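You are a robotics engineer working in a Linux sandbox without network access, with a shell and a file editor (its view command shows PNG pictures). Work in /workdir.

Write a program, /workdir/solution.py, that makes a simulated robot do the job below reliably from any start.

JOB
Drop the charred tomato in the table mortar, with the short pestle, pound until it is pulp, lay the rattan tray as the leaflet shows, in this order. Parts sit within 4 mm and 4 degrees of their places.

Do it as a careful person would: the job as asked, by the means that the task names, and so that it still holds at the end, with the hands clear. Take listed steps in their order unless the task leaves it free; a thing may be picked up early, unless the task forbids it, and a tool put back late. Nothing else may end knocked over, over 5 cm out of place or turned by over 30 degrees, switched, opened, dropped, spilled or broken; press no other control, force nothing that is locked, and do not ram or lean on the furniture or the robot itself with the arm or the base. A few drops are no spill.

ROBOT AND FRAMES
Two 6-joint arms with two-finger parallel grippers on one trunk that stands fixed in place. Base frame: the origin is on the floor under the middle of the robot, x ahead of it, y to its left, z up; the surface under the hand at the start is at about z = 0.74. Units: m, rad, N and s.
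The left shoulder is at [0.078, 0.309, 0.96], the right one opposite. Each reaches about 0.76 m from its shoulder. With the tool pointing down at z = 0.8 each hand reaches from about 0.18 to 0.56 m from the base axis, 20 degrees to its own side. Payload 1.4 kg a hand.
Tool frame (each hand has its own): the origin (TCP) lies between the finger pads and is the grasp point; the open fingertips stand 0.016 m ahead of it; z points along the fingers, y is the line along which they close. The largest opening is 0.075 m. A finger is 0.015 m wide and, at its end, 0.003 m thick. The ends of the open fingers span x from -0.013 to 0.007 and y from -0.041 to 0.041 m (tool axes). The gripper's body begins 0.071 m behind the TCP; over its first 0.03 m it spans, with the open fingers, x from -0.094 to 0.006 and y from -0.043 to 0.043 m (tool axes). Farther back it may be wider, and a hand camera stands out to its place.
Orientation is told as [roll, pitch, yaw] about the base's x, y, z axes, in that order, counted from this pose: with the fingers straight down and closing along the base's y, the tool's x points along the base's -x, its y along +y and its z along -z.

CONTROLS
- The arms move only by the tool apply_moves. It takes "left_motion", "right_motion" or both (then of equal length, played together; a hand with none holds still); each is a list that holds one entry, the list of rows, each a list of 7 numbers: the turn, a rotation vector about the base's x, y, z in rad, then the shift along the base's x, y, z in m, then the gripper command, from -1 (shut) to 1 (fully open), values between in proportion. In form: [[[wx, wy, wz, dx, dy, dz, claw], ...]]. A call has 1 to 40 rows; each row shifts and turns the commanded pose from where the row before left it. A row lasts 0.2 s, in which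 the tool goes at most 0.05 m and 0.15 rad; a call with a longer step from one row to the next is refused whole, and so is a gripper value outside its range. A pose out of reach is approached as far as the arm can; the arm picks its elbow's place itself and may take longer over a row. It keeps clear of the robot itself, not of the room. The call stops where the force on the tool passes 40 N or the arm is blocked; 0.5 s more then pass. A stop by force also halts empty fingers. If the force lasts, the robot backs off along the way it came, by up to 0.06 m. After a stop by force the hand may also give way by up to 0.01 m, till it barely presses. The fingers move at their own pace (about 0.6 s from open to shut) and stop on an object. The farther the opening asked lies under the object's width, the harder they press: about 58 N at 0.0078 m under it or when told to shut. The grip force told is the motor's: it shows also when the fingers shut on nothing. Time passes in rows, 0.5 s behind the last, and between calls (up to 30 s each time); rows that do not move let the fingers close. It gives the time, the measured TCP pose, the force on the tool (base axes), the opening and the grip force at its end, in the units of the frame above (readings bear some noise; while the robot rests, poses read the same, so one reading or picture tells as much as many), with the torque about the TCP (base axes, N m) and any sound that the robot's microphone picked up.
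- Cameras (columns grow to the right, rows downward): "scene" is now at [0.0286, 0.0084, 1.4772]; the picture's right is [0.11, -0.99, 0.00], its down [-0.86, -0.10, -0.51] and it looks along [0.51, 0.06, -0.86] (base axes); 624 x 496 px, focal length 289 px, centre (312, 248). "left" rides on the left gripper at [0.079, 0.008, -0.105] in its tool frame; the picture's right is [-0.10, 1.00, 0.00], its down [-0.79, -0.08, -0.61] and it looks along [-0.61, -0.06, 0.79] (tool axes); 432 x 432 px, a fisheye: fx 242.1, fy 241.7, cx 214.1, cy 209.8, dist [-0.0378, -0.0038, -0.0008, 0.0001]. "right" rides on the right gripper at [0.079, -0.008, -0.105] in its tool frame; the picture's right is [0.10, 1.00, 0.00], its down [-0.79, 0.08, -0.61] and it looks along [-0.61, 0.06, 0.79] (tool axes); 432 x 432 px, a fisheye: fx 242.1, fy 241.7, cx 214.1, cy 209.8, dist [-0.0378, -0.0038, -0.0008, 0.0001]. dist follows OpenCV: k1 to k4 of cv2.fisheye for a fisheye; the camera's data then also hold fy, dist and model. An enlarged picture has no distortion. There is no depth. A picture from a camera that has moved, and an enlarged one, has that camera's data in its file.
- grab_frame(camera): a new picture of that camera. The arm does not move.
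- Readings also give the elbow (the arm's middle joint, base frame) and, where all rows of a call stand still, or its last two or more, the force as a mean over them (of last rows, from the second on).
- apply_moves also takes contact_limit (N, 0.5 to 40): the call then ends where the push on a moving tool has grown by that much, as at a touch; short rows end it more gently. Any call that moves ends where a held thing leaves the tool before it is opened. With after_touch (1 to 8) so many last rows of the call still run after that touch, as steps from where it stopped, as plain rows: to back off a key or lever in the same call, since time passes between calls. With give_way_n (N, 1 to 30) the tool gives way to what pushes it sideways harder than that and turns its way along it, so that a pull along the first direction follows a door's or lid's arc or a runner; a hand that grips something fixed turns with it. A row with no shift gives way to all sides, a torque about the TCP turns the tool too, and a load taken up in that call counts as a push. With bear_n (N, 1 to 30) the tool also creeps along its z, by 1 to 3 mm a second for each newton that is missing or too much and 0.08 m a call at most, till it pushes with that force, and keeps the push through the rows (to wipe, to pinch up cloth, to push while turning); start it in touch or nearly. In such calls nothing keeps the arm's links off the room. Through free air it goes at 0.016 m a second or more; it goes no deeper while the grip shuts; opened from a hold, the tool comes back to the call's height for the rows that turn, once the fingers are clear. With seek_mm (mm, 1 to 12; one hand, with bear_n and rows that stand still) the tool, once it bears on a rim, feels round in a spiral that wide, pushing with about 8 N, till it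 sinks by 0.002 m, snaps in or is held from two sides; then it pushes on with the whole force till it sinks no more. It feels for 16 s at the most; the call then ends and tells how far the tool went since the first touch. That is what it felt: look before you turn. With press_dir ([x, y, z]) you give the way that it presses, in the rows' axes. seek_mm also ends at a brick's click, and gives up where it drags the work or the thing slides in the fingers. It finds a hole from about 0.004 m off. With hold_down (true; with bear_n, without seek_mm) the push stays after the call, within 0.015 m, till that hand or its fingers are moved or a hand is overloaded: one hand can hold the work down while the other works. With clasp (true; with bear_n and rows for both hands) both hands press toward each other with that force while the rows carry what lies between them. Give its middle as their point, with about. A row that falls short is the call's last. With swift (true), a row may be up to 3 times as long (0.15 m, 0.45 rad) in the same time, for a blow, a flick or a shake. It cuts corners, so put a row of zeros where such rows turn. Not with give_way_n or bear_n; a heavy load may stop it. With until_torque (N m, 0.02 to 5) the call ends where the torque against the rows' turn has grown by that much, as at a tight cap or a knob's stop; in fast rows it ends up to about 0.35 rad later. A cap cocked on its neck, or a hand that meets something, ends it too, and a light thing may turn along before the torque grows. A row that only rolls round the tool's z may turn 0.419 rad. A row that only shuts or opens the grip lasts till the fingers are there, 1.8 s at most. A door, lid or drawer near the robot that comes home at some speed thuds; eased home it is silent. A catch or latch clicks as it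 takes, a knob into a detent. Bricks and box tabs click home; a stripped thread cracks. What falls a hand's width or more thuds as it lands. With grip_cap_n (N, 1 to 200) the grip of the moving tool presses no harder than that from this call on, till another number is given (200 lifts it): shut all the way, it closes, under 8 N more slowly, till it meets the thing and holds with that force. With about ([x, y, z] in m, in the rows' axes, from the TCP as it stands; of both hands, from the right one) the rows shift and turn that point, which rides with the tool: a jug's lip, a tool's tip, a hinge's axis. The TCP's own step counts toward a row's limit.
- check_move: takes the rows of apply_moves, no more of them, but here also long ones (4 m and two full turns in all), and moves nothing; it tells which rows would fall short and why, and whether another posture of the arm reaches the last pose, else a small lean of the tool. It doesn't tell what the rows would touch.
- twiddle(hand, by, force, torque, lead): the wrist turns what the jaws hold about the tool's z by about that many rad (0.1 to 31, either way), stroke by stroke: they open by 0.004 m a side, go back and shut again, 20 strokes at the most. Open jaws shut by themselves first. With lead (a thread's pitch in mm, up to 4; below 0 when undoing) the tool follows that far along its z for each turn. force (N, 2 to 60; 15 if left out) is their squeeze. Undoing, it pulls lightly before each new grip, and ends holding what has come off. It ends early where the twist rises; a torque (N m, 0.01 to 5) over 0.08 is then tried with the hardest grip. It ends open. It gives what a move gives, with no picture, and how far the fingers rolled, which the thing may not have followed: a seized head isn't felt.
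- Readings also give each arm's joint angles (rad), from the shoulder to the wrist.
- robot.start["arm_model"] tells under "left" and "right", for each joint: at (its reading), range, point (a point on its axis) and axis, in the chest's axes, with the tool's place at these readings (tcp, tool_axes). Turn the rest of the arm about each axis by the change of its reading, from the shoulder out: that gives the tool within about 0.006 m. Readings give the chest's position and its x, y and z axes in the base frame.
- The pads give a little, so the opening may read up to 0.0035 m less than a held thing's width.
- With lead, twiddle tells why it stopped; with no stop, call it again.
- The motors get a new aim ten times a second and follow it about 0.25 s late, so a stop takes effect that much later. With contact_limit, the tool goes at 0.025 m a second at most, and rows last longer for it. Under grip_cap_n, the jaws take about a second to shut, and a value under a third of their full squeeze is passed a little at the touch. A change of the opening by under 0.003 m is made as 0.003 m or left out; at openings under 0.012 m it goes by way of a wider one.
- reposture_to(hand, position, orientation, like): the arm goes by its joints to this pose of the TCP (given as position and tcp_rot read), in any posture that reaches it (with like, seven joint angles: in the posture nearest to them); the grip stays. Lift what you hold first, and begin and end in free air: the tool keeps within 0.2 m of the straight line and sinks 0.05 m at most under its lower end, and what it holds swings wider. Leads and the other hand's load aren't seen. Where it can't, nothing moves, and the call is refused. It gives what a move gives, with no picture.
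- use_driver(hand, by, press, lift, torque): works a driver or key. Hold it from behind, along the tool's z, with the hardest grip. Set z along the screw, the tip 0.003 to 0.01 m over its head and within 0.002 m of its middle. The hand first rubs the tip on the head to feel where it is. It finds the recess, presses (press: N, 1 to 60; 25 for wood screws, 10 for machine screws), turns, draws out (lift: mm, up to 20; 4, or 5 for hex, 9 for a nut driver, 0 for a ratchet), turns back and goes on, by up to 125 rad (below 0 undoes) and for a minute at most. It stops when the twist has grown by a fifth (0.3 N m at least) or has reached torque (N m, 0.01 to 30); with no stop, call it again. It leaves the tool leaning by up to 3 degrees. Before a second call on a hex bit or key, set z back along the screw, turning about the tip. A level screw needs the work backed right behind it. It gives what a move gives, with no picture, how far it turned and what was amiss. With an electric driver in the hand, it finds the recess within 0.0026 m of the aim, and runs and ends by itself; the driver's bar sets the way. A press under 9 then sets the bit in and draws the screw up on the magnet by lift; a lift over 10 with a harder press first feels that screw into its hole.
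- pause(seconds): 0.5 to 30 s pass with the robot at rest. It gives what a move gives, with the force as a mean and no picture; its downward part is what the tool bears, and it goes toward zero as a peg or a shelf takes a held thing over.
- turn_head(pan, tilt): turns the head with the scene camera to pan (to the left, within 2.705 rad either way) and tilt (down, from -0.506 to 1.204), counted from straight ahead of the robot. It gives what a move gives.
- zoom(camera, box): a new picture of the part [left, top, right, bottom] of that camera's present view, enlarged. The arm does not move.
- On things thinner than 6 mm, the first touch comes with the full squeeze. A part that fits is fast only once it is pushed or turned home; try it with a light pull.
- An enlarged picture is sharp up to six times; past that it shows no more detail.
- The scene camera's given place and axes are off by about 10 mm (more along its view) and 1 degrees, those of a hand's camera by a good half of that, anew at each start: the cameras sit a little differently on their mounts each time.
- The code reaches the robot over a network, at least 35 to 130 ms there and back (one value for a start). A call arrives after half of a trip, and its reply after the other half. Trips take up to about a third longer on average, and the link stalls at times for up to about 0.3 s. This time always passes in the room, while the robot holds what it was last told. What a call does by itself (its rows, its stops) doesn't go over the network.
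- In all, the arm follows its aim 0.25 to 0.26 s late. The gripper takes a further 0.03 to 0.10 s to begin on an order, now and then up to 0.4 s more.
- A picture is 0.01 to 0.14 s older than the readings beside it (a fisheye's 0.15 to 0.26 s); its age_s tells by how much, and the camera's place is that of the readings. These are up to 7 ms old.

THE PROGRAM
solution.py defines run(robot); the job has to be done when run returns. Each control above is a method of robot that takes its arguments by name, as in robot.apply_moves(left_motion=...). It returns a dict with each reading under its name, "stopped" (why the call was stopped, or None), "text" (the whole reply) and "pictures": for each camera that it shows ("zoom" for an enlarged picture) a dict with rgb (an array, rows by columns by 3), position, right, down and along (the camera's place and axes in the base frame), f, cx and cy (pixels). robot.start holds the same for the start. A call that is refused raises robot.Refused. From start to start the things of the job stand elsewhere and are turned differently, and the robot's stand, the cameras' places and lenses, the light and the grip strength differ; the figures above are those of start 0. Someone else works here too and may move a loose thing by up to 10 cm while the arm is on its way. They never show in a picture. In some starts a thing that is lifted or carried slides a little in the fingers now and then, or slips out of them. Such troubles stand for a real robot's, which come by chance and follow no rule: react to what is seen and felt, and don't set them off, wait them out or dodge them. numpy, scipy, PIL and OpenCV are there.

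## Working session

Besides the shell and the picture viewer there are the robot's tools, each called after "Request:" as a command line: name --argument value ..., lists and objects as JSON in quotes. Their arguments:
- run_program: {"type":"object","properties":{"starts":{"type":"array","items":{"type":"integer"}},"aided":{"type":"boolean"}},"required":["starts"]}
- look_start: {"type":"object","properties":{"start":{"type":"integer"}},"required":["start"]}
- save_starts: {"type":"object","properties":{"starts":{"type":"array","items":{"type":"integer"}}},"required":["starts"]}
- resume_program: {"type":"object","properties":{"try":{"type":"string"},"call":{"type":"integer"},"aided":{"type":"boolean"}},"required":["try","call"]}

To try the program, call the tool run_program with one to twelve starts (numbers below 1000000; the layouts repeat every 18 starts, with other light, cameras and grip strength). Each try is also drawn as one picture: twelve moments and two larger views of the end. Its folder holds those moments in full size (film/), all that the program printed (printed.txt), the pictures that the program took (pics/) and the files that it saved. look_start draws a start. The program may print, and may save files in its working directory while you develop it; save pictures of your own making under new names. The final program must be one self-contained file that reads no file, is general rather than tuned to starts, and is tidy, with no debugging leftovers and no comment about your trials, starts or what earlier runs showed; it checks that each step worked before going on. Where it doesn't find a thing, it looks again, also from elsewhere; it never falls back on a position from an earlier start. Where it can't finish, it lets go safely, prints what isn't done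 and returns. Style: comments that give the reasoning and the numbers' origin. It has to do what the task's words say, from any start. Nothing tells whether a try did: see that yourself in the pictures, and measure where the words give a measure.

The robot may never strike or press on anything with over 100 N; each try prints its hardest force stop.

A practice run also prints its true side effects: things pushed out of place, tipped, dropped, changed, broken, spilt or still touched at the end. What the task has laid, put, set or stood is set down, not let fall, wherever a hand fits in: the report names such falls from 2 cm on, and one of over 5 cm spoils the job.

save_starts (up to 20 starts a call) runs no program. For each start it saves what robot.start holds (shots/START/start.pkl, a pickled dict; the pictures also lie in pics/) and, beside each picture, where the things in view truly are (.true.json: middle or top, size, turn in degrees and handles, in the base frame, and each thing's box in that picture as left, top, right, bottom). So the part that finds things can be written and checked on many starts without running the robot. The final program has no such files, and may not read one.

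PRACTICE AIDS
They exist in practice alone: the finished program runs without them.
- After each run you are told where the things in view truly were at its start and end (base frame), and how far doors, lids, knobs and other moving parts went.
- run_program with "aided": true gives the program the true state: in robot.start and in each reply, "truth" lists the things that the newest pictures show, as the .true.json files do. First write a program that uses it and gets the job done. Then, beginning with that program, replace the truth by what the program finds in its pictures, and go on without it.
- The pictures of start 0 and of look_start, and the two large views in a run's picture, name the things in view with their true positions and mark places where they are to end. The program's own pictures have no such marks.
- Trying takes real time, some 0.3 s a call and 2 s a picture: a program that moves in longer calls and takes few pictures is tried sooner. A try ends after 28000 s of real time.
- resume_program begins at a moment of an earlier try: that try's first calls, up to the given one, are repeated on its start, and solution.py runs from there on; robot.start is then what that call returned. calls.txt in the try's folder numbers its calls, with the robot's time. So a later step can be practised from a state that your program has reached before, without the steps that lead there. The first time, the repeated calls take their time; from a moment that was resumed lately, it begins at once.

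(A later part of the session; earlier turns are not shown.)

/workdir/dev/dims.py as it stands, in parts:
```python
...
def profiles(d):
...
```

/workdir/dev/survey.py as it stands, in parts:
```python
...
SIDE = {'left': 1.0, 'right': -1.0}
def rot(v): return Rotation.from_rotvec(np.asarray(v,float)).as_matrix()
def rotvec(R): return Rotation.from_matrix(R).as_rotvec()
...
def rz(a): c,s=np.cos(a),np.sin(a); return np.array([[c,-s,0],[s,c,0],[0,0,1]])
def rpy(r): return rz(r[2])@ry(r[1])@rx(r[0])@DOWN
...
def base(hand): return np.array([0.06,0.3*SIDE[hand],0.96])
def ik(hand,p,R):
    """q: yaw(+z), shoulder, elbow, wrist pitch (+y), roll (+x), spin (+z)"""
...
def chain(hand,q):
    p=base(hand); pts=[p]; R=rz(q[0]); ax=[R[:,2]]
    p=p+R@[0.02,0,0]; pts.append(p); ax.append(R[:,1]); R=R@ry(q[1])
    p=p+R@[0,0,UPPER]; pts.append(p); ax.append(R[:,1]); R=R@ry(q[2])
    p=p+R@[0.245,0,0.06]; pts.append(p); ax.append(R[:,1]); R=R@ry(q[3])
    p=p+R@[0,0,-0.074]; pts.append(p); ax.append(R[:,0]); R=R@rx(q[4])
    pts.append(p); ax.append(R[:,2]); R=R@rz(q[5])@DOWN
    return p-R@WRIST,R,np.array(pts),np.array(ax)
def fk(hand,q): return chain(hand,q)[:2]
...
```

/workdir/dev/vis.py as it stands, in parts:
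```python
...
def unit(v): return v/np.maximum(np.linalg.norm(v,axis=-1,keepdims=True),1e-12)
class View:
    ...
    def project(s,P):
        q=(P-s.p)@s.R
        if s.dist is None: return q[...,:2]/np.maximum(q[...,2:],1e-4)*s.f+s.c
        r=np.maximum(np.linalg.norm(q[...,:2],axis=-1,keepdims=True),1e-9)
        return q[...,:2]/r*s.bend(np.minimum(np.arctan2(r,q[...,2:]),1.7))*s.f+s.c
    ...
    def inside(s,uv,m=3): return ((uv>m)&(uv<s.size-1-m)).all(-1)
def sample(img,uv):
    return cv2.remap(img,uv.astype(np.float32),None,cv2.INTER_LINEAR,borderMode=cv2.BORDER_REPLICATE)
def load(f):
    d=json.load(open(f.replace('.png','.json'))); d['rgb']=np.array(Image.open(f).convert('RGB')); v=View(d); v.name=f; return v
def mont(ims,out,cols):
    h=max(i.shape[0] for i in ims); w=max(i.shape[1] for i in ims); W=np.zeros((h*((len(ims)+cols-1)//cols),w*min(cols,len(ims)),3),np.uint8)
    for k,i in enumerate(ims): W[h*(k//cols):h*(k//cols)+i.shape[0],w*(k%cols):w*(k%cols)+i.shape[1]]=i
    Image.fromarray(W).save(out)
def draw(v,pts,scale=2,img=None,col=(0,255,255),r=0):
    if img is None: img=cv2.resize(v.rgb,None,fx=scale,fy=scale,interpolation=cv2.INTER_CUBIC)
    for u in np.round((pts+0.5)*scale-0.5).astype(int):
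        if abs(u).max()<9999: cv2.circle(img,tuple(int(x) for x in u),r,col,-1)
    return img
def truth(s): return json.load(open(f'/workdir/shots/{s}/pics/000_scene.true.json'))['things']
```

View /workdir/dev/a.png

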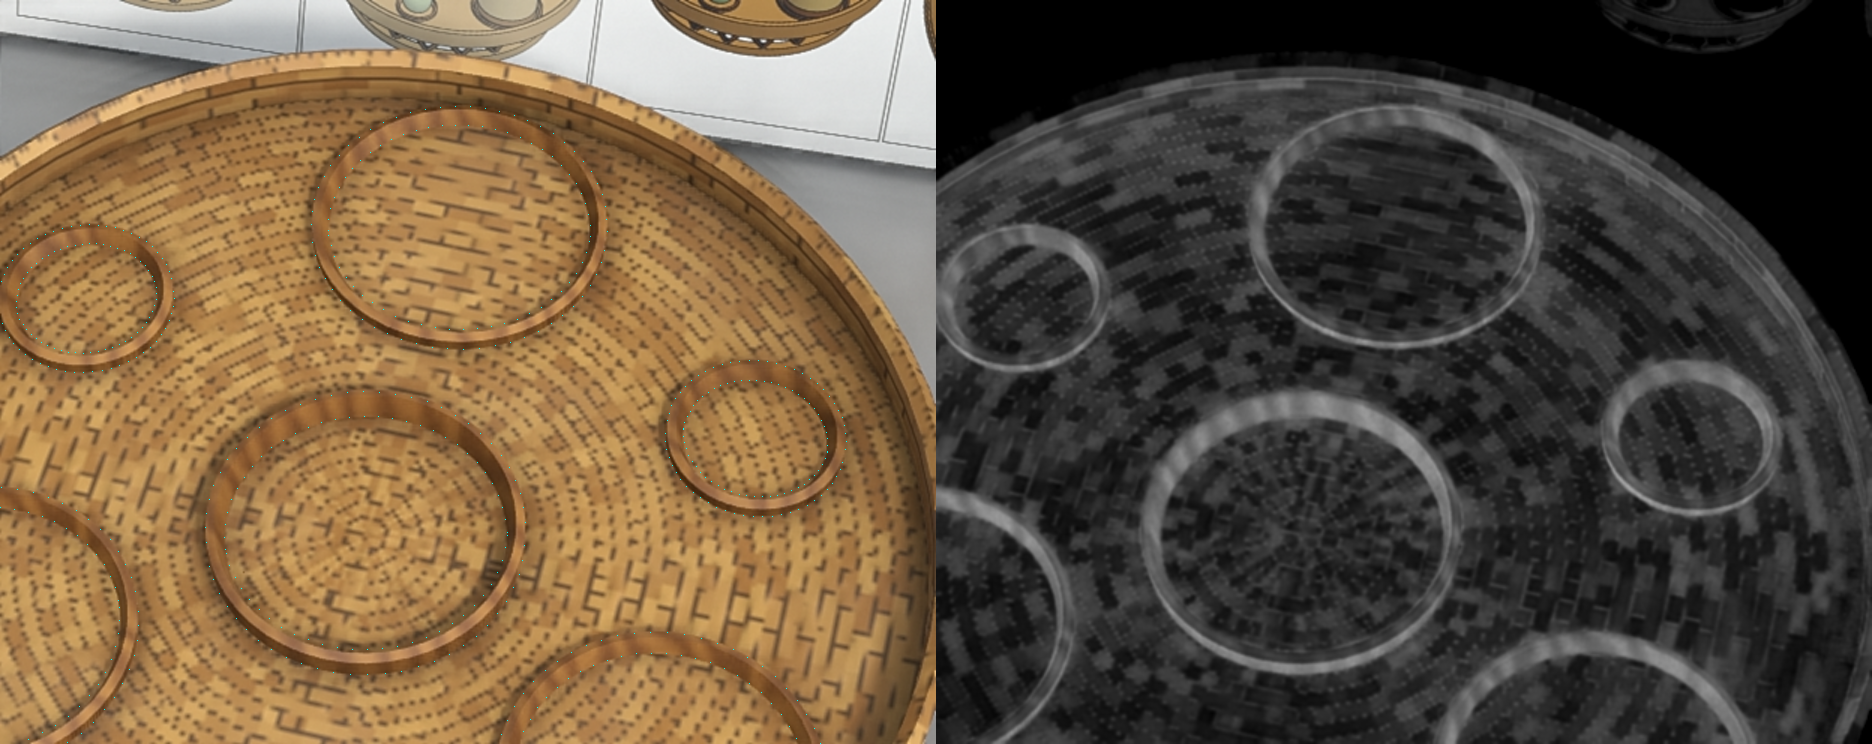

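```bash
cd /workdir/dev; cat > weave.py <<'EOF'
from dims import *
poses=pickle.load(open('poses2.pkl','rb')); SC=pickle.load(open('SC.pkl','rb')); PR=profiles(D)
RES=0.0007; Z=0.8085
def grid(c):
    g=np.arange(-0.2,0.2,RES); X,Y=np.meshgrid(g,g); return np.stack([X+c[0],Y+c[1],0*X+Z],-1)
def flat(v,G):
    uv=v.project(G); g=np.log(sample(v.rgb[...,:2].astype(np.float32).mean(2),uv)+12)
    return (cv2.GaussianBlur(g,(0,0),0.9)-cv2.GaussianBlur(g,(0,0),4))*v.inside(uv)
def match(v,G,ref,rng,h=14):
    a=flat(v,G); P=[];U=[];n=len(G)
    for i in range(70,n-70,16):
        for j in range(70,n-70,16):
            if np.hypot(i-n/2,j-n/2)*RES>0.14: continue
            w=a[i-h-rng:i+h+rng+1,j-h-rng:j+h+rng+1]
            if w.std()<0.005: continue
            m=cv2.matchTemplate(w,ref[i-h:i+h+1,j-h:j+h+1],cv2.TM_CCOEFF_NORMED); y,x=np.unravel_index(m.argmax(),m.shape)
            if m[y,x]>(0.5 if rng>8 else 0.65) and 0<x<2*rng and 0<y<2*rng:
                dx=0.5*(m[y,x-1]-m[y,x+1])/(m[y,x-1]+m[y,x+1]-2*m[y,x]-1e-9); dy=0.5*(m[y-1,x]-m[y+1,x])/(m[y-1,x]+m[y+1,x]-2*m[y,x]-1e-9)
                P.append(G[i,j]); U.append(G[i,j]+np.array([x-rng+dx,y-rng+dy,0])*RES)
    P,U=np.array(P),np.array(U)
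    if len(P)<8: return None
    _,ok=cv2.findHomography(P[:,:2],U[:,:2],cv2.RANSAC,0.001); ok=ok[:,0]>0
    return P[ok],v.project(U[ok]),len(ok)
out=[]
for s in SC:
    c=[p for n,p in SC[s] if n=='rattan tray'][0]; G=grid(c)
    f=f'../runs/004_start{s}/pics/003_zoom.png'; sv=load(f); sv.p,sv.R=poses[f]; sv.f*=1.0015; ref=flat(sv,G); hand='left'
    for f in sorted(glob.glob(f'../runs/004_start{s}/pics/*.png'))[3:]:
        v=load(f)
        if 'right' in f: hand='right'
        if v.size[0]!=432: continue
        good=False
        for rng in (54,8,3):
            m=match(v,G,ref,rng)
            if m is None or len(m[0])<10: break
            p0,R0=v.p,v.R
            def fn(x): v.p=p0+x[:3]; v.R=rot(x[3:])@R0; return (v.project(m[0])-m[1]).ravel()
            r=least_squares(fn,np.zeros(6),loss='cauchy',f_scale=0.5,x_scale=1e-3); e=fn(r.x)
        else: good=True
        if good:
            print(s,f[-13:-4],len(m[0]),round(np.median(abs(e)),2),np.round((v.p-poses[f][0])*1000,1) if f in poses else '',end=' | ')
            out.append((s,hand,f,v.p0,v.R0,v.p,v.R,len(m[0])))
        elif f in poses: out.append((s,hand,f,v.p0,v.R0,*poses[f],0))
pickle.dump(out,open('hand.pkl','wb'))
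EOF
time python3 weave.py | cut -c1-2500; cat > arm.py <<'EOF'
from vis import *
np.set_printoptions(precision=2)
S=pickle.load(open('../shots/0/start.pkl','rb')); MO={}
for h in SIDE:
    acc=[]
    for s in range(18):
        S=pickle.load(open(f'../shots/{s}/start.pkl','rb')); v=View(S['pictures'][h]); R=rpy(S[h+'_tcp_rot']); acc.append([*(R.T@(v.p-S[h+'_position'])),*rotvec(R.T@v.R)])
    m=np.mean(acc,0); MO[h]=(m[:3],rot(m[3:]))
O=[]
for s,h,f,p0,R0,p,R,n in pickle.load(open('hand.pkl','rb')):
    t,M=MO[h]; Ra=R0@M.T; pa=p0-Ra@t; Rb=R@M.T; pb=p-Rb@t; q=ik(h,pa,Ra); O.append((s,h,f,q,p,R,n))
    if __name__=='__main__' and s==3: print(s,h[0],f[-13:-4],n,q,np.round((pb-pa)*1000,1),np.degrees(rotvec(Rb@Ra.T)))
EOF
python3 arm.py
```

```text
0 /038_left 163 0.06  | 0 /041_left 119 0.06  | 0 /042_zoom 66 0.05  | 0 /044_left 290 0.09 [-0.8 -0.3  0.2] | 0 /045_zoom 295 0.07  | 0 /049_left 332 0.09 [ 0.8 -1.2  0.7] | 0 /053_left 253 0.09  | 0 /056_left 218 0.07 [ 2.9 -1.   2.6] | 0 /059_left 177 0.06 [ 1.7 -0.2  1.4] | 0 /060_zoom 288 0.05  | 0 /063_zoom 287 0.05  | 0 /067_zoom 288 0.06  | 0 /070_zoom 290 0.06  | 0 /074_zoom 294 0.05  | 0 /077_zoom 288 0.05  | 0 /079_zoom 254 0.05  | 0 /082_zoom 245 0.05  | 0 /084_zoom 274 0.05  | 0 /090_zoom 54 0.04 [-0.8  1.1  0.2] | 0 098_right 20 0.05 [ 1.1 -1.5  1.4] | 0 112_right 170 0.05  | 0 115_right 95 0.05  | 0 /116_zoom 44 0.05  | 0 118_right 293 0.08 [-0.1 -4.9  0.8] | 0 /119_zoom 253 0.06  | 0 122_right 273 0.1  | 0 126_right 360 0.06 [ 0.4 -1.7  0.8] | 0 129_right 282 0.08 [ 2.4 -0.1  2.4] | 0 131_right 191 0.05 [ 2.5 -1.   0.1] | 0 /132_zoom 291 0.05  | 3 /039_left 298 0.08 [-0.2 -0.7  1.2] | 3 /041_left 221 0.08  | 3 /042_zoom 150 0.07  | 3 /044_left 360 0.09  | 3 /045_zoom 358 0.08  | 3 /049_left 409 0.07 [ 0.7 -1.4  0.3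] | 3 /052_left 304 0.09  | 3 /056_left 295 0.08 [1.  0.5 0.9] | 3 /058_left 216 0.06 [ 0.3 -0.3  0.6] | 3 /059_zoom 272 0.06  | 3 /063_zoom 267 0.06  | 3 /066_zoom 269 0.06  | 3 /070_zoom 271 0.06  | 3 /073_zoom 272 0.06  | 3 /076_zoom 273 0.05  | 3 /079_zoom 241 0.05  | 3 /081_zoom 239 0.05  | 3 /083_zoom 268 0.06  | 3 088_right 11 0.07 [ 1.4  0.6 -3.8] | 3 /089_zoom 37 0.02 [-0.3  1.  -1.5] | 3 097_right 11 0.06 [3.5 0.5 9.1] | 3 103_right 26 0.07 [-2.   2.2  2.9] | 3 111_right 277 0.05  | 3 114_right 158 0.06  | 3 /115_zoom 85 0.06  | 3 117_right 340 0.09  | 3 /118_zoom 279 0.07  | 3 121_right 321 0.1  | 3 125_right 391 0.08 [ 0.5 -1.7  0.1] | 3 128_right 377 0.07  | 3 130_right 216 0.06  | 3 /131_zoom 279 0.05  | 3 /135_zoom 278 0.06  | 3 /138_zoom 286 0.06  | 3 /142_zoom 282 0.05  | 3 /145_zoom 290 0.06  | 3 /148_zoom 283 0.05  | 3 /151_zoom 248 0.07  | 3 /153_zoom 236 0.06  | 3 /155_zoom 282 0.05  | 14 /015_left 15 0.11 [ 0.3 -6.2 -1.5] | 14 /027_left 10 0.05 [-1.9 -4.9 -4.5] | 14 /038_left 211 0.06  | 14 /041_left 139 0.07  | 14 /042_zoom 72 0.06  | 14 /044_left 348 0.08 [ 0.4 -0.6  0.1] | 14 /045_zoom 310 0.07  | 14 /049_left 400 0.08 [ 0.3 -1.8 -0.2] | 14 /052_left 302 0.1  | 14 /056_left 297 0.07 [ 0.1 -0.3  0.3] | 14 /058_left 246 0.07 [ 0.1 -0.2  0.3] | 14 /059_zoom 285 0.04  | 14 /063_zoom 280 0.04  | 14 /066_zoom 277 0.04  | 14 /070_zoom 281 0.04  | 14 /073_zoom 285 0.04  | 14 /077_zoom 285 0.04  | 14 /079_zoom 255 
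3 l /015_left 0 [ 0.65  0.26 -0.01 -0.26  0.01  0.01] [-15.5  14.7   8.4] [ 4.55 -3.27 -3.23]
3 l /016_zoom 0 [ 0.65  0.26 -0.01 -0.26  0.01  0.01] [-15.2  14.8   7.3] [ 4.5  -3.29 -3.3 ]
3 l /020_left 0 [ 0.79  0.14  0.15 -0.27  0.01  1.36] [-13.6   7.1   9.3] [ 4.35 -1.89 -3.51]
3 l /024_left 0 [ 0.51  0.11  0.18 -0.31  0.01 -1.34] [-4.2 18.7 13.1] [ 3.4  -4.46 -3.08]
3 l /027_left 0 [ 0.59 -0.02  0.49 -0.9   0.02  0.01] [-17.9  11.   14.7] [ 5.02 -3.02 -2.09]
3 l /030_left 0 [ 0.56  0.86 -0.76 -0.14  0.02  0.01] [-14.8  12.4   6.8] [ 4.19 -3.5  -3.06]
3 l /036_left 0 [ 0.45  0.95 -1.01 -0.1  -0.01  1.41] [-17.8  -2.7   6.6] [ 3.93 -3.11 -2.8 ]
3 l /039_left 298 [-0.26  0.78 -0.7  -0.14  0.02  0.02] [-6.5  1.7 10.8] [ 1.13 -6.23 -2.91]
3 l /041_left 221 [-0.44  0.89 -0.93 -0.22  0.01  0.01] [-9.6 -0.3 11.7] [ 0.44 -6.54 -2.46]
3 l /042_zoom 150 [-0.44  0.89 -0.93 -0.22  0.01  0.01] [-8.9 -0.5 11.1] [ 0.42 -6.38 -2.46]
3 l /044_left 360 [-0.54  0.75 -0.55 -0.19  0.02  0.01] [-4.9 -2.1  7.3] [-0.52 -6.07 -3.11]
3 l /045_zoom 358 [-0.54  0.75 -0.55 -0.19  0.02  0.01] [-4.5 -2.6  7.3] [-0.55 -6.11 -3.12]
3 l /049_left 409 [-0.45  0.69 -0.47 -0.21  0.02  0.92] [-10.4  -7.3   8.4] [ 0.28 -6.19 -3.33]
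3 l /052_left 304 [-0.62  0.65 -0.41 -0.25  0.01 -0.9 ] [ 2.3 -8.4 13. ] [-1.66 -6.03 -3.  ]
3 l /056_left 295 [-0.71  0.37  0.01 -0.38  0.01  0.01] [-3.  -6.3  9. ] [-1.92 -6.21 -3.08]
3 l /058_left 216 [-0.35  0.38  0.01 -0.39  0.02  0.02] [-3.5 -0.4  9.7] [ 0.29 -6.47 -3.14]
3 l /059_zoom 272 [-0.35  0.38  0.01 -0.39  0.02  0.02] [-3.5 -0.4  9. ] [ 0.21 -6.44 -3.14]
3 l /063_zoom 267 [-0.35  0.36  0.02 -0.39  0.02  0.01] [-3.3  0.2  9. ] [ 0.22 -6.46 -3.05]
3 l /066_zoom 269 [-0.35  0.38  0.01 -0.38  0.02  0.02] [-3.6 -0.9  9.2] [ 0.21 -6.42 -3.27]
3 l /070_zoom 271 [-0.35  0.36  0.02 -0.39  0.02  0.01] [-3.5  0.3  9.3] [ 0.25 -6.5  -3.03]
3 l /073_zoom 272 [-0.35  0.37  0.01 -0.39  0.02  0.01] [-4.6 -0.5  9.4] [ 0.24 -6.64 -3.29]
3 l /076_zoom 273 [-0.35  0.37  0.01 -0.39  0.02  0.01] [-3.8 -0.7  9.1] [ 0.24 -6.49 -3.25]
3 l /079_zoom 241 [-0.35  0.37  0.01 -0.39  0.02  0.01] [-3.7 -0.6  9.1] [ 0.23 -6.49 -3.22]
3 l /081_zoom 239 [-0.35  0.37  0.01 -0.39  0.02  0.01] [-3.6 -0.6  9.1] [ 0.22 -6.47 -3.19]
3 l /083_zoom 268 [-0.35  0.37  0.01 -0.39  0.02  0.01] [-3.6 -0.4  9.1] [ 0.23 -6.46 -3.17]
3 r 088_right 11 [ 0.24  0.02  0.28 -0.29  0.01  0.  ] [ 9.2 -5.6  1.2] [-2.49 -1.05  2.11]
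3 r /089_zoom 37 [ 0.24  0.02  0.28 -0.29  0.01  0.  ] [ 6.1 -6.5  1.8] [-2.54 -1.41  1.83]
3 r 093_right 0 [ 0.42 -0.12  0.4  -0.29  0.    1.32] [8.2 2.4 6.5] [-2.   -1.88  1.79]
3 r 097_right 11 [ 0.06 -0.13  0.42 -0.29  0.   -1.31] [-3.6 -6.7 10.4] [-3.09  0.9   2.08]
3 r 100_right 0 [ 0.21 -0.26  0.69 -0.87  0.   -0.01] [ 2.5 -8.   5.2] [-2.53 -1.22  0.5 ]
3 r 103_right 26 [ 0.02  0.51 -0.15 -0.36  0.    0.  ] [ 2.4 -4.4  7.2] [-3.33 -0.88  1.99]
3 r 109_right 0 [ 0.21  0.82 -0.76 -0.12 -0.01  1.4 ] [8.5 0.1 5.8] [-1.33 -0.63  1.54]
3 r 111_right 277 [ 0.62  0.93 -1.   -0.25  0.    0.  ] [ 6.2 -1.9  4.3] [-2.55 -2.23  0.92]
3 r 114_right 158 [ 0.72  0.97 -0.97 -0.65  0.   -0.  ] [ 4.6 -2.3  3.7] [-2.49 -2.26 -0.19]
3 r /115_zoom 85 [ 0.72  0.97 -0.97 -0.65  0.   -0.  ] [ 5.  -2.   3.8] [-2.68 -2.12 -0.18]
3 r 117_right 340 [ 0.84  0.97 -0.97 -0.37  0.    0.  ] [ 7.1 -1.2  3.6] [-2.25 -2.59  0.77]
3 r /118_zoom 279 [ 0.84  0.97 -0.97 -0.37  0.    0.  ] [ 7.4 -1.   3.4] [-2.37 -2.55  0.71]
3 r 121_right 321 [ 0.91  1.   -1.02 -0.26 -0.02  0.92] [6.2 5.8 5.9] [-1.84 -2.65  0.99]
3 r 125_right 391 [ 0.77  1.   -1.01 -0.27  0.02 -0.92] [ 1.2 -3.5 -0.2] [-2.51 -2.52  1.33]
3 r 128_right 377 [ 1.01  0.95 -0.95 -0.11  0.   -0.01] [9.2 1.1 2.7] [-1.74 -2.88  1.54]
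3 r 130_right 216 [ 0.77  0.84 -0.73 -0.1   0.   -0.  ] [8.7 0.  2.7] [-2.08 -2.47  2.02]
3 r /131_zoom 279 [ 0.77  0.84 -0.73 -0.1   0.   -0.  ] [8.6 0.1 2.7] [-2.16 -2.46  2.  ]
3 r /135_zoom 278 [ 0.77  0.84 -0.72 -0.11  0.   -0.  ] [8.1 0.6 2.6] [-2.17 -2.44  2.1 ]
3 r /138_zoom 286 [ 0.77  0.82 -0.71 -0.12  0.    0.  ] [ 9.4 -0.8  3. ] [-2.15 -2.49  1.84]
3 r /142_zoom 282 [ 0.77  0.82 -0.71 -0.12  0.    0.  ] [ 9.5 -0.7  3.2] [-2.17 -2.44  1.81]
3 r /145_zoom 290 [ 0.77  0.82 -0.71 -0.12  0.   -0.  ] [8.4 0.9 2.8] [-2.13 -2.5   2.03]
3 r /148_zoom 283 [ 0.77  0.82 -0.71 -0.12  0.    0.  ] [8.5 0.2 3.6] [-2.08 -2.51  2.01]
3 r /151_zoom 248 [ 0.77  0.82 -0.7  -0.12  0.    0.  ] [8.3 0.3 2.6] [-2.19 -2.44  2.02]
3 r /153_zoom 236 [ 0.77  0.82 -0.7  -0.12  0.    0.  ] [8.4 0.5 2.6] [-2.18 -2.43  2.05]
3 r /155_zoom 282 [ 0.77  0.82 -0.71 -0.12  0.    0.  ] [8.6 0.6 3.1] [-2.13 -2.5   2.01]
real	1m14.273s
user	1m13.658s
sys	0m1.200s
```

```bash
cd /workdir/dev; cat > arm2.py <<'EOF'
from arm import *
from scipy.optimize import least_squares
def torque(h,q):
    p,R,P,A=chain(h,q); pts=[((P[1]+P[2])/2,1.3,1),((P[2]+P[3])/2,0.9,2),((P[3]+P[4])/2,0.8,3),(p+R@[-.04,0,-.1],0.7,5)]
    return np.array([sum(np.cross(c-P[j],[0,0,-9.8*m])@A[j] for c,m,k in pts if k>=j) for j in range(6)])
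def model(h,q,x):
    p,R=fk(h,q+x[:6]+torque(h,q)*np.r_[0,x[12:15],0,0]); t,M=MO[h]; return p+R@(t+x[6:9])+x[15:18],R@rot(x[9:12])@M
for flex,b in((1e-6,1e-6),(0.003,1e-6),(0.003,0.003)):
 for s in (0,3,14):
  for h in SIDE:
    o=[x for x in O if x[0]==s and x[1]==h and (x[6]==0 or x[6]>100)]
    sig=np.r_[[.05]*6,[.005]*3,[.01]*3,[flex]*3,[b]*3]
    def f(x,raw=False):
        e=[]
        for _,_,fn,q,p,R,n in o:
            pm,Rm=model(h,q,x); t=-MO[h][1].T@MO[h][0]; e.append([*((p+R@t-pm-Rm@t)*1000),*np.degrees(rotvec(R@Rm.T))])
        e=np.array(e)
        return e if raw else np.r_[(e/[1,1,1,.2,.2,.2]).ravel(),x/sig]
    r=least_squares(f,np.zeros(18),x_scale=sig); e=f(r.x,True)
    print(s,h[0],'rms',e.std(0),'q',np.degrees(r.x[:6]),'t',r.x[6:9]*1000,'r',np.degrees(r.x[9:12]),'fl',r.x[12:]*1000 if flex>1e-5 else '')
print(MO)
EOF
python3 arm2.py
```

```text
0 l rms [1.22 1.97 0.8  0.64 0.24 0.11] q [ 1.64  0.7  -0.58  0.27 -3.33  2.14] t [ 5.86 -4.46 -7.11] r [-0.58  0.03  0.05] fl 
0 r rms [1.19 1.83 1.22 0.44 0.18 0.18] q [-0.16 -0.03  1.02 -1.73  0.24 -3.35] t [  5.27  -6.97 -13.36] r [-0.09  0.32  0.32] fl 
3 l rms [5.15 7.81 4.22 0.47 0.37 0.16] q [-1.11 -3.34  2.1  -2.78  1.81 -2.05] t [9.6  1.99 2.36] r [-0.49 -1.58  0.04] fl 
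3 r rms [1.1  0.96 0.49 0.32 0.18 0.12] q [ 0.73  0.62  0.13 -0.82 -2.6   1.24] t [-2.93 -2.7  -7.58] r [ 0.56 -0.22  0.03] fl 
14 l rms [0.67 1.17 0.83 0.2  0.12 0.13] q [ 0.21  0.06  0.34 -0.62 -1.02 -3.61] t [ 1.61 -5.31  0.16] r [-0.42 -0.37  0.3 ] fl 
14 r rms [0.93 1.06 1.01 0.37 0.21 0.13] q [-0.69  0.9  -0.52  0.22  1.41  3.54] t [ 1.97 -2.16 -5.41] r [ 0.06 -0.14 -0.08] fl 
0 l rms [1.2  2.   0.81 0.64 0.19 0.11] q [ 1.64  0.47 -0.46  0.38 -3.32  2.14] t [ 5.73 -4.48 -6.01] r [-0.57  0.04  0.05] fl [ 0.25 -0.78  5.24 -0.    0.   -0.  ]
0 r rms [1.33 1.71 0.78 0.41 0.14 0.16] q [-0.12 -1.58  1.79 -1.78  0.17 -3.37] t [  4.69  -7.39 -11.61] r [-0.17  0.37  0.34] fl [ 1.79 -1.37  2.66 -0.   -0.   -0.  ]
3 l rms [4.65 8.12 2.2  0.47 0.5  0.14] q [-1.19 -7.08  0.16 -1.8   1.94 -1.99] t [6.91 1.93 9.95] r [-0.35 -1.23  0.04] fl [ 5.24  6.39 15.96 -0.   -0.   -0.  ]
3 r rms [1.1  1.   0.55 0.32 0.16 0.12] q [ 0.75  0.33 -0.05 -0.82 -2.62  1.23] t [-3.1  -2.81 -7.27] r [ 0.54 -0.21  0.04] fl [0.34 0.86 0.05 0.   0.   0.  ]
14 l rms [0.65 1.18 0.73 0.21 0.12 0.13] q [ 0.21 -0.4   0.65 -0.58 -1.01 -3.61] t [ 1.46 -5.31  0.72] r [-0.41 -0.37  0.3 ] fl [ 0.62 -1.11  2.05 -0.    0.   -0.  ]
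14 r rms [0.86 1.09 0.93 0.35 0.14 0.12] q [-0.66  0.   -1.47  0.28  1.35  3.53] t [ 1.65 -2.44 -3.45] r [-0.01 -0.12 -0.07] fl [0.87 3.87 2.35 0.   0.   0.  ]
0 l rms [0.69 1.64 0.7  0.65 0.18 0.11] q [ 1.15  0.23  0.21 -0.6  -3.31  2.59] t [ 4.86 -4.37 -5.19] r [-0.65  0.07  0.03] fl [ 0.45  0.58  3.87 -0.58  4.61  4.29]
0 r rms [0.6  1.07 0.44 0.43 0.09 0.13] q [-0.2  -0.39 -0.1  -1.59  0.26 -3.3 ] t [ 2.53 -7.27 -9.79] r [-0.13  0.58  0.33] fl [ 1.12  1.    2.09 -5.41 -2.1   1.74]
3 l rms [0.83 0.76 1.13 0.42 0.16 0.12] q [-0.4  -0.34 -2.87 -3.27  1.55 -2.84] t [ 6.09  4.11 -8.75] r [-0.65 -0.6   0.01] fl [  0.65   3.55   4.45 -22.99  -2.84  -6.49]
3 r rms [0.63 1.   0.53 0.31 0.13 0.13] q [ 0.6  -0.05  0.8  -0.93 -2.66  1.38] t [-1.31 -3.31 -5.08] r [ 0.5  -0.34  0.04] fl [ 0.61 -0.6   2.22  0.37  3.16  2.49]
14 l rms [0.57 0.92 0.57 0.21 0.11 0.12] q [ 0.38  0.74 -0.82 -0.16 -1.04 -3.78] t [ 1.25 -5.15  1.61] r [-0.42 -0.28  0.3 ] fl [-0.06 -0.32  2.05 -2.94 -1.1   1.1 ]
14 r rms [0.73 0.79 0.78 0.33 0.14 0.14] q [-0.57 -0.62 -0.09 -0.16  1.29  3.44] t [ 2.72 -2.39 -4.55] r [-0.01 -0.23 -0.07] fl [1.2  2.58 2.5  2.88 0.84 0.55]
{'left': (array([ 0.08,  0.01, -0.1 ]), array([[-0.1 , -0.79, -0.61],
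       [ 1.  , -0.08, -0.06],
       [ 0.  , -0.61,  0.79]])), 'right': (array([ 0.08, -0.01, -0.11]), array([[ 0.1 , -0.79, -0.61],
       [ 1.  ,  0.08,  0.06],
       [ 0.  , -0.61,  0.79]]))}
```

```bash
cd /workdir/dev; cat > arm3.py <<'EOF'
exec(open('arm2.py').read().split("def model")[0])
def model(h,q,x):
    tq=torque(h,q); p,R=fk(h,q+x[:6]+tq*np.r_[0,x[12:15],x[18],0]+np.r_[0,0,0,x[22]*np.tanh(tq[3]/.03),x[19]*np.tanh(np.sin(q[5])*4),0]); t,M=MO[h]; B=rot([x[20],x[21],0]); return base(h)+B@(p+R@(t+x[6:9])-base(h))+x[15:18],B@R@rot(x[9:12])@M
for br in (1e-6,.01):
 for s in (0,3,14):
  for h in SIDE:
    o=[x for x in O if x[0]==s and x[1]==h and (x[6]==0 or x[6]>100)]
    sig=np.r_[[.05]*6,[.005]*3,[.01]*3,[.003]*3,[.02]*3,1e-6,.02,br,br,1e-6]
    def f(x,raw=False):
        e=[]
        for _,_,fn,q,p,R,n in o:
            pm,Rm=model(h,q,x); t=-MO[h][1].T@MO[h][0]; e.append([*(rz(-q[0])@(p+R@t-pm-Rm@t)*1000),*np.degrees(rz(-q[0])@rotvec(R@Rm.T))])
        e=np.array(e)
        return e if raw else np.r_[(e/[.7,.7,.7,.15,.15,.15]).ravel(),x/sig]
    r=least_squares(f,np.zeros(23),x_scale=sig); e=f(r.x,True)
    print(s,h[0],'rms',e.std(0),'q',np.degrees(r.x[:6]),'t',r.x[6:9]*1000,'fl',r.x[12:15]*1000,'b',r.x[15:18]*1000,'bl',np.degrees(r.x[19:22]))
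    if s==0 and h=='left' and br<1e-5:
        for a,b in zip(o,e): print('   ',a[3],b,a[6])
EOF
python3 arm3.py
```

```text
0 l rms [0.65 1.63 0.69 0.66 0.2  0.11] q [ 1.11  0.42  0.79 -1.19 -3.33  2.62] t [ 5.19 -4.25 -4.77] fl [ 0.29 -0.05  5.96] b [-1.06  5.    7.41] bl [ 0.11 -0.   -0.  ]
    [ 0.25  0.41 -0.21 -0.21  0.01  0.01] [ 0.47  2.54  0.18 -1.26 -0.17  0.06] 0
    [ 0.25  0.41 -0.21 -0.21  0.01  0.01] [ 0.71 -0.3  -0.92 -0.57 -0.16 -0.02] 0
    [ 0.38  0.29 -0.04 -0.23  0.01  1.37] [-1.88 -0.2  -1.2  -0.46 -0.58 -0.16] 0
    [ 0.13  0.25  0.01 -0.28  0.   -1.37] [ 0.06  5.81 -0.46 -1.84  0.2   0.07] 0
    [ 0.22  0.14  0.32 -0.9   0.02  0.01] [ 0.74 -0.4  -0.44 -1.06 -0.2  -0.19] 0
    [ 0.28  0.95 -0.92 -0.19  0.02  0.01] [ 0.72 -1.67  0.93 -0.94  0.05 -0.12] 0
    [ 0.23  1.03 -1.1  -0.31 -0.02  1.42] [-1.15  0.16 -0.09 -0.59 -0.2   0.19] 0
    [-0.3   0.96 -0.98 -0.5   0.02  0.01] [-0.39 -0.58  1.62  0.23  0.07  0.13] 163
    [-0.44  1.01 -0.99 -0.79  0.02  0.01] [-0.1  -0.07  0.94  0.16 -0.01 -0.06] 119
    [-0.51  0.96 -0.94 -0.46  0.02  0.01] [-0.07  0.75  0.15  0.36  0.1   0.11] 290
    [-0.51  0.96 -0.94 -0.46  0.02  0.01] [ 0.32  0.64 -0.13  0.35  0.23  0.1 ] 295
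    [-0.44  1.03 -1.06 -0.3  -0.01  0.93] [-0.96 -1.18 -0.67  0.61 -0.16 -0.03] 332
    [-0.58  0.96 -0.92 -0.4   0.03 -0.93] [-0.84 -0.41 -1.12  0.61  0.55  0.25] 253
    [-0.63  0.89 -0.85 -0.14  0.02  0.  ] [ 0.3   2.59 -1.15  0.47  0.29  0.1 ] 218
    [-0.37  0.91 -0.88 -0.14  0.02  0.01] [ 0.48 -0.4   0.75  0.44  0.07  0.04] 177
    [-0.37  0.91 -0.88 -0.14  0.02  0.01] [ 0.54 -0.55  0.05  0.38  0.06  0.03] 288
    [-0.37  0.9  -0.87 -0.15  0.02  0.  ] [0.34 0.6  0.52 0.36 0.03 0.15] 287
    [-0.37  0.92 -0.89 -0.13  0.02  0.01] [ 0.23 -1.35 -0.02  0.34  0.08 -0.06] 288
    [-0.37  0.91 -0.88 -0.14  0.02  0.  ] [0.24 0.79 0.23 0.34 0.04 0.17] 290
    [-0.37  0.91 -0.87 -0.15  0.02  0.01] [ 0.47 -1.86  0.43  0.31  0.04 -0.1 ] 294
    [-0.37  0.89 -0.85 -0.15  0.02  0.01] [ 0.41 -1.11  0.14  0.36  0.04 -0.03] 288
    [-0.37  0.9  -0.87 -0.14  0.02  0.01] [ 0.35 -1.2   0.17  0.42  0.04 -0.04] 254
    [-0.37  0.9  -0.86 -0.15  0.02  0.01] [ 0.48 -0.8   0.15  0.37  0.05 -0.01] 245
    [-0.37  0.9  -0.85 -0.15  0.02  0.01] [ 0.41 -0.75 -0.05  0.34  0.06  0.02] 274
0 r rms [0.4  1.1  0.45 0.42 0.15 0.13] q [-0.21 -0.09  0.02 -1.98  0.27 -3.29] t [ 2.48 -7.28 -9.52] fl [0.93 1.2  3.18] b [-6.31 -2.37  4.12] bl [-0.01 -0.   -0.  ]
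3 l rms [0.78 0.65 1.13 0.41 0.27 0.12] q [-0.4  -0.16 -3.09 -3.08  1.6  -2.83] t [  5.53   4.08 -10.36] fl [0.56 4.07 4.56] b [-23.24  -2.65  -8.23] bl [-0.42 -0.   -0.  ]
3 r rms [0.45 1.05 0.52 0.3  0.15 0.13] q [ 0.57  0.04  1.24 -1.17 -2.66  1.4 ] t [-1.14 -3.36 -4.85] fl [ 0.54 -1.55  3.74] b [0.02 3.26 3.86] bl [ 0.03  0.   -0.  ]
14 l rms [0.38 1.   0.54 0.21 0.12 0.12] q [ 0.39  0.85 -0.42 -0.31 -1.03 -3.79] t [ 1.19 -5.15  2.05] fl [-0.07 -1.23  3.27] b [-3.26 -1.11  2.68] bl [-0.15 -0.   -0.  ]
14 r rms [0.67 0.85 0.76 0.31 0.19 0.14] q [-0.55 -0.69 -0.14 -0.22  1.25  3.42] t [ 2.87 -2.37 -4.64] fl [1.22 2.94 2.99] b [3.15 0.79 0.4 ] bl [ 0.09 -0.   -0.  ]
0 l rms [0.68 1.67 0.61 0.28 0.14 0.12] q [ 0.89  2.2   1.51 -1.51 -3.15  2.85] t [ 5.26 -3.35 -4.51] fl [ 0.56 -1.34  6.85] b [-0.92  5.89  8.49] bl [ 0.29 -0.28 -2.02]
0 r rms [0.43 1.02 0.32 0.16 0.1  0.12] q [-0.07  1.36  0.14 -2.15  0.38 -3.53] t [ 2.23 -7.56 -9.02] fl [0.82 1.57 2.74] b [-6.08 -3.73  4.41] bl [-0.07  0.33 -1.49]
3 l rms [0.8  0.58 0.74 0.08 0.14 0.12] q [-0.44  0.42 -1.86 -3.14  1.92 -2.83] t [  5.89   4.2  -10.99] fl [ 1.17 -0.51  3.77] b [-23.09  -3.15  -9.24] bl [-0.19 -0.33 -0.98]
3 r rms [0.45 1.03 0.5  0.19 0.1  0.13] q [ 0.51  1.26  0.85 -1.27 -2.54  1.45] t [-1.34 -3.68 -5.08] fl [ 0.57 -0.52  3.39] b [-0.68  3.13  3.07] bl [ 0.06  0.65 -1.12]
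14 l rms [0.38 0.98 0.56 0.11 0.09 0.12] q [ 0.34  1.3   0.04 -0.44 -0.92 -3.74] t [ 1.3  -4.92  1.93] fl [ 0.29 -2.48  3.65] b [-3.32 -1.06  3.02] bl [-0.09 -0.12 -0.66]
14 r rms [0.62 0.83 0.18 0.13 0.12 0.1 ] q [-0.44  0.64  0.54 -0.45  1.63  3.12] t [ 2.61 -2.65 -3.81] fl [0.69 1.52 2.79] b [ 3.47 -1.05  1.52] bl [ 0.03 -0.   -1.22]
```

```bash
cd /workdir/dev; cat > fing.py <<'EOF'
from arm import *
from scipy.optimize import least_squares
np.set_printoptions(precision=1)
V=[]
for s in range(18):
    S=pickle.load(open(f'../shots/{s}/start.pkl','rb'))
    for h in SIDE:
        v=View(S['pictures'][h]); v.p,v.R=MO[h]; v.h=h; v.s=s; v.w=0.075; V.append(v)
for l in pickle.load(open('../runs/004_start3/log.pkl','rb'))['log']:
    h=l['kind']
    if h in SIDE and 'dist' not in l['pic']:
        v=View(l['pic']); v.p,v.R=MO[h]; v.h=h; v.s=3; v.w=l['read'][h+'_grip_width']; V.append(v)
# rear root, rear tip, tip inner, tip outer, outer mid, outer knee
g0=np.array([[-50,0,-40],[-6,0,13],[3,0.3,16],[3,2.7,16],[5,4,8],[5,16,-30]],float)
F=[(0,f) for f in np.linspace(.05,.95,14)]+[(1,.5),(2,.5),(2,.4),(2,.6),(3,.5)]+[(4,f) for f in np.linspace(.05,.95,14)]
I=np.array([a for a,b in F]); FF=np.array([b for a,b in F])[:,None]
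def model(g,w):
    P=(g[I]+(g[I+1]-g[I])*FF)/1000+[0,w/2,0]; T=unit(g[I+1]-g[I]); m=[1,-1,1]
    return np.vstack([P,P*m]),np.vstack([T,-T*m])
def nrm(v,P,T):
    u=v.project(P); t=unit(v.project(P+1e-5*T)-u); return u,np.column_stack([t[:,1],-t[:,0]])
def light(v):
    c=cv2.GaussianBlur(v.rgb.astype(np.float32),(0,0),0.6); return c.max(2)
g=g0.copy(); M={}
for v in V[:36]:
    P,T=model(g,v.w); G=np.dstack(np.gradient(cv2.GaussianBlur(np.log(light(v)+10),(0,0),1.5))[::-1]); u,n=nrm(v,P,T)
    sh=np.stack(np.meshgrid(np.arange(-14,15),np.arange(-14,15),np.arange(-24,25,3)),-1).reshape(-1,3)@v.R.T/1000
    sc=np.clip((sample(G,v.project(P-sh[:,None]))*n).sum(2),-.02,.06).sum(1); M[v.s,v.h]=np.r_[sh[sc.argmax()],0,0,0]
K=list(M)
for rng in (6,4,3,3,2,2):
    A=[]
    for v in V:
        m=M[v.s,v.h]; v.p=MO[v.h][0]+m[:3]; v.R=rot(m[3:])@MO[v.h][1]; u,n=nrm(v,*model(g,v.w)); s=np.arange(-rng-1,rng+1.01,.25)
        L=sample(light(v),u[:,None]+n[:,None]*s[:,None]); d=L[:,8:]-L[:,:-8]; s=s[4:-4]; j=(d/(L[:,:-8]+10)).argmax(1); w=np.maximum(d,0)**3*(abs(s-s[j,None])<1.6)+1e-9
        A.append((u+n*((w*s).sum(1)/w.sum(1))[:,None],n,(d.max(1)>12)&((np.r_[I,I]>1)|(v.w>.02))))
    def f(x):
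        gg=x[:18].reshape(6,3); e=[]
        for v,(u,n,ok) in zip(V,A):
            i=18+6*K.index((v.s,v.h)); v.p=MO[v.h][0]+x[i:i+3]; v.R=rot(x[i+3:i+6])@MO[v.h][1]; r=((v.project(model(gg,v.w)[0])-u)*n).sum(1)[ok]/0.3
            e.append(np.sign(r)*np.sqrt(2*np.log1p(r*r/2)))
        return np.concatenate(e+[((gg-g0)/[[8,2,.1],[3,1,.1],[3,.1,.3],[3,.1,.3],[3,3,.1],[5,5,.1]]).ravel(),(x[18:].reshape(-1,6)/[.005,.005,.005,.007,.007,.007]).ravel()])
    x=np.r_[g.ravel(),np.ravel([M[k] for k in K])]; x=least_squares(f,x,x_scale=np.r_[np.ones(18),np.ones(len(x)-18)*1e-3],max_nfev=5).x; g=x[:18].reshape(6,3)
    for i,k in enumerate(K): M[k]=x[18+6*i:24+6*i]
print(g); X=np.array([np.r_[MO[k[1]][1].T@M[k][:3]*1000,np.degrees(M[k][3:])] for k in K]); print(X.mean(0),X.std(0),abs(X).max(0))
for k in K:
    if k[0] in(0,3,14): print(k,M[k][:3]*1000,np.degrees(M[k][3:]))
hull=np.array([[7,0,14],[7,4,14],[2,0,17],[2,4,17],[-6,0,14],[-50,0,-38],[-80,0,-72],[7,0,-72],[7,21,-72],[3,19,-35],[-30,30,-50],[-30,32,-72],[-10,32,-90],[-10,0,-90]])/1000
ims=[]
for v in [V[8],V[11],V[46],V[47],V[-2],V[36]]:
    im=draw(v,v.project(model(g,v.w)[0]),1.4,r=1)
    for sg in(1,-1):
        P=(hull+[0,v.w/2,0])*[1,sg,1]; P=(P[:,None]+P[None])/2
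        cv2.polylines(im,[cv2.convexHull((v.project(P.reshape(-1,3))*1.4).astype(np.int32))],True,(255,0,255))
    ims.append(draw(v,v.project(np.array([[-.09,y,-.071] for y in np.linspace(-.06,.06,30)])),1.4,im,(255,255,0),1))
mont(ims,'a.png',3)
EOF
time python3 fing.py
```

```text
[[-55.7   2.5 -40. ]
 [ -7.4  -0.7  13.1]
 [  4.2   0.1  16.7]
 [  6.3   3.   15.2]
 [  4.8   3.4   7.9]
 [  6.   13.7 -30. ]]
[-0.9  0.2 -0.   0.  -0.  -0.1] [4.4 3.1 8.  0.3 0.3 0.4] [ 8.9  6.9 26.3  0.7  0.5  0.8]
(0, 'left') [ 2.3 -3.  -3.6] [ 0.1  0.3 -0.4]
(0, 'right') [ 0.8 -7.5 -5.9] [-0.1  0.3  0.5]
(3, 'left') [ 4.7  4.4 -8.1] [-0.3 -0.4  0.3]
(3, 'right') [-3.2 -6.  -1.3] [-0.1 -0.2 -0.1]
(14, 'left') [-0.5 -4.   2.1] [ 0.  -0.   0.2]
(14, 'right') [ 0.7 -2.9 -1.3] [-0.2 -0.1  0.2]
real	0m56.952s
user	1m1.948s
sys	0m1.150s
```

View /workdir/dev/a.png

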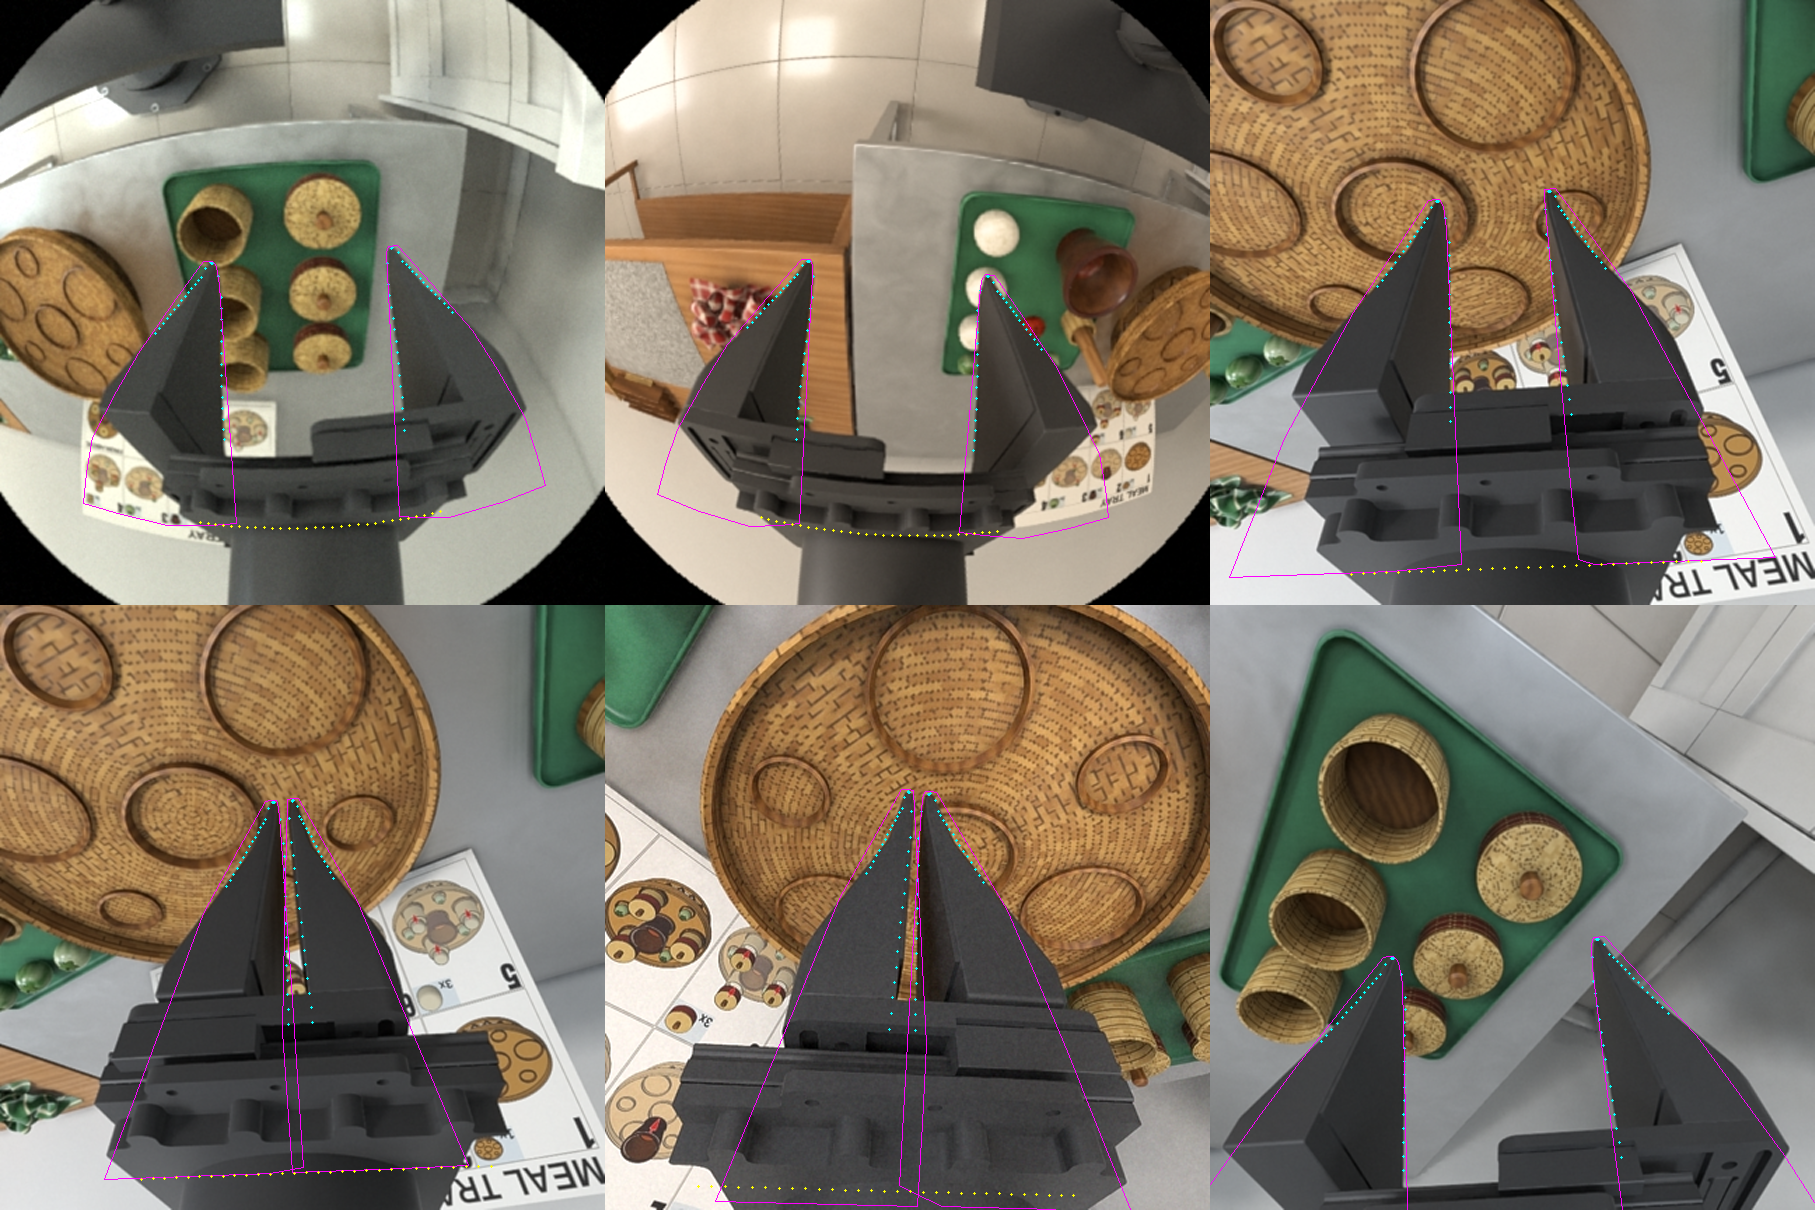

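```bash
cd /workdir/dev; python3 - <<'EOF'
from vis import *
ims=[]
for s in (11,7,16,6,15,17):
    v=load(f'../shots/{s}/pics/000_scene.png'); c=[t for t in truth(s) if t['name']=='rattan tray'][0]['centre']
    P=[[x,y,.74] for x in np.arange(.2,1.01,.1) for y in np.arange(-.7,.71,.1)]
    im=draw(v,v.project(np.array(P)),1,r=1)
    im=draw(v,v.project(np.array([[c[0]+.24+t*.08,c[1]+y,.74+t*.26] for y in(-.2,0,.2) for t in np.linspace(0,1,12)])),1,im,(255,0,0),1)
    ims.append(im[:400])
mont(ims,'a.png',3)
EOF
```

```text
(no output)
```

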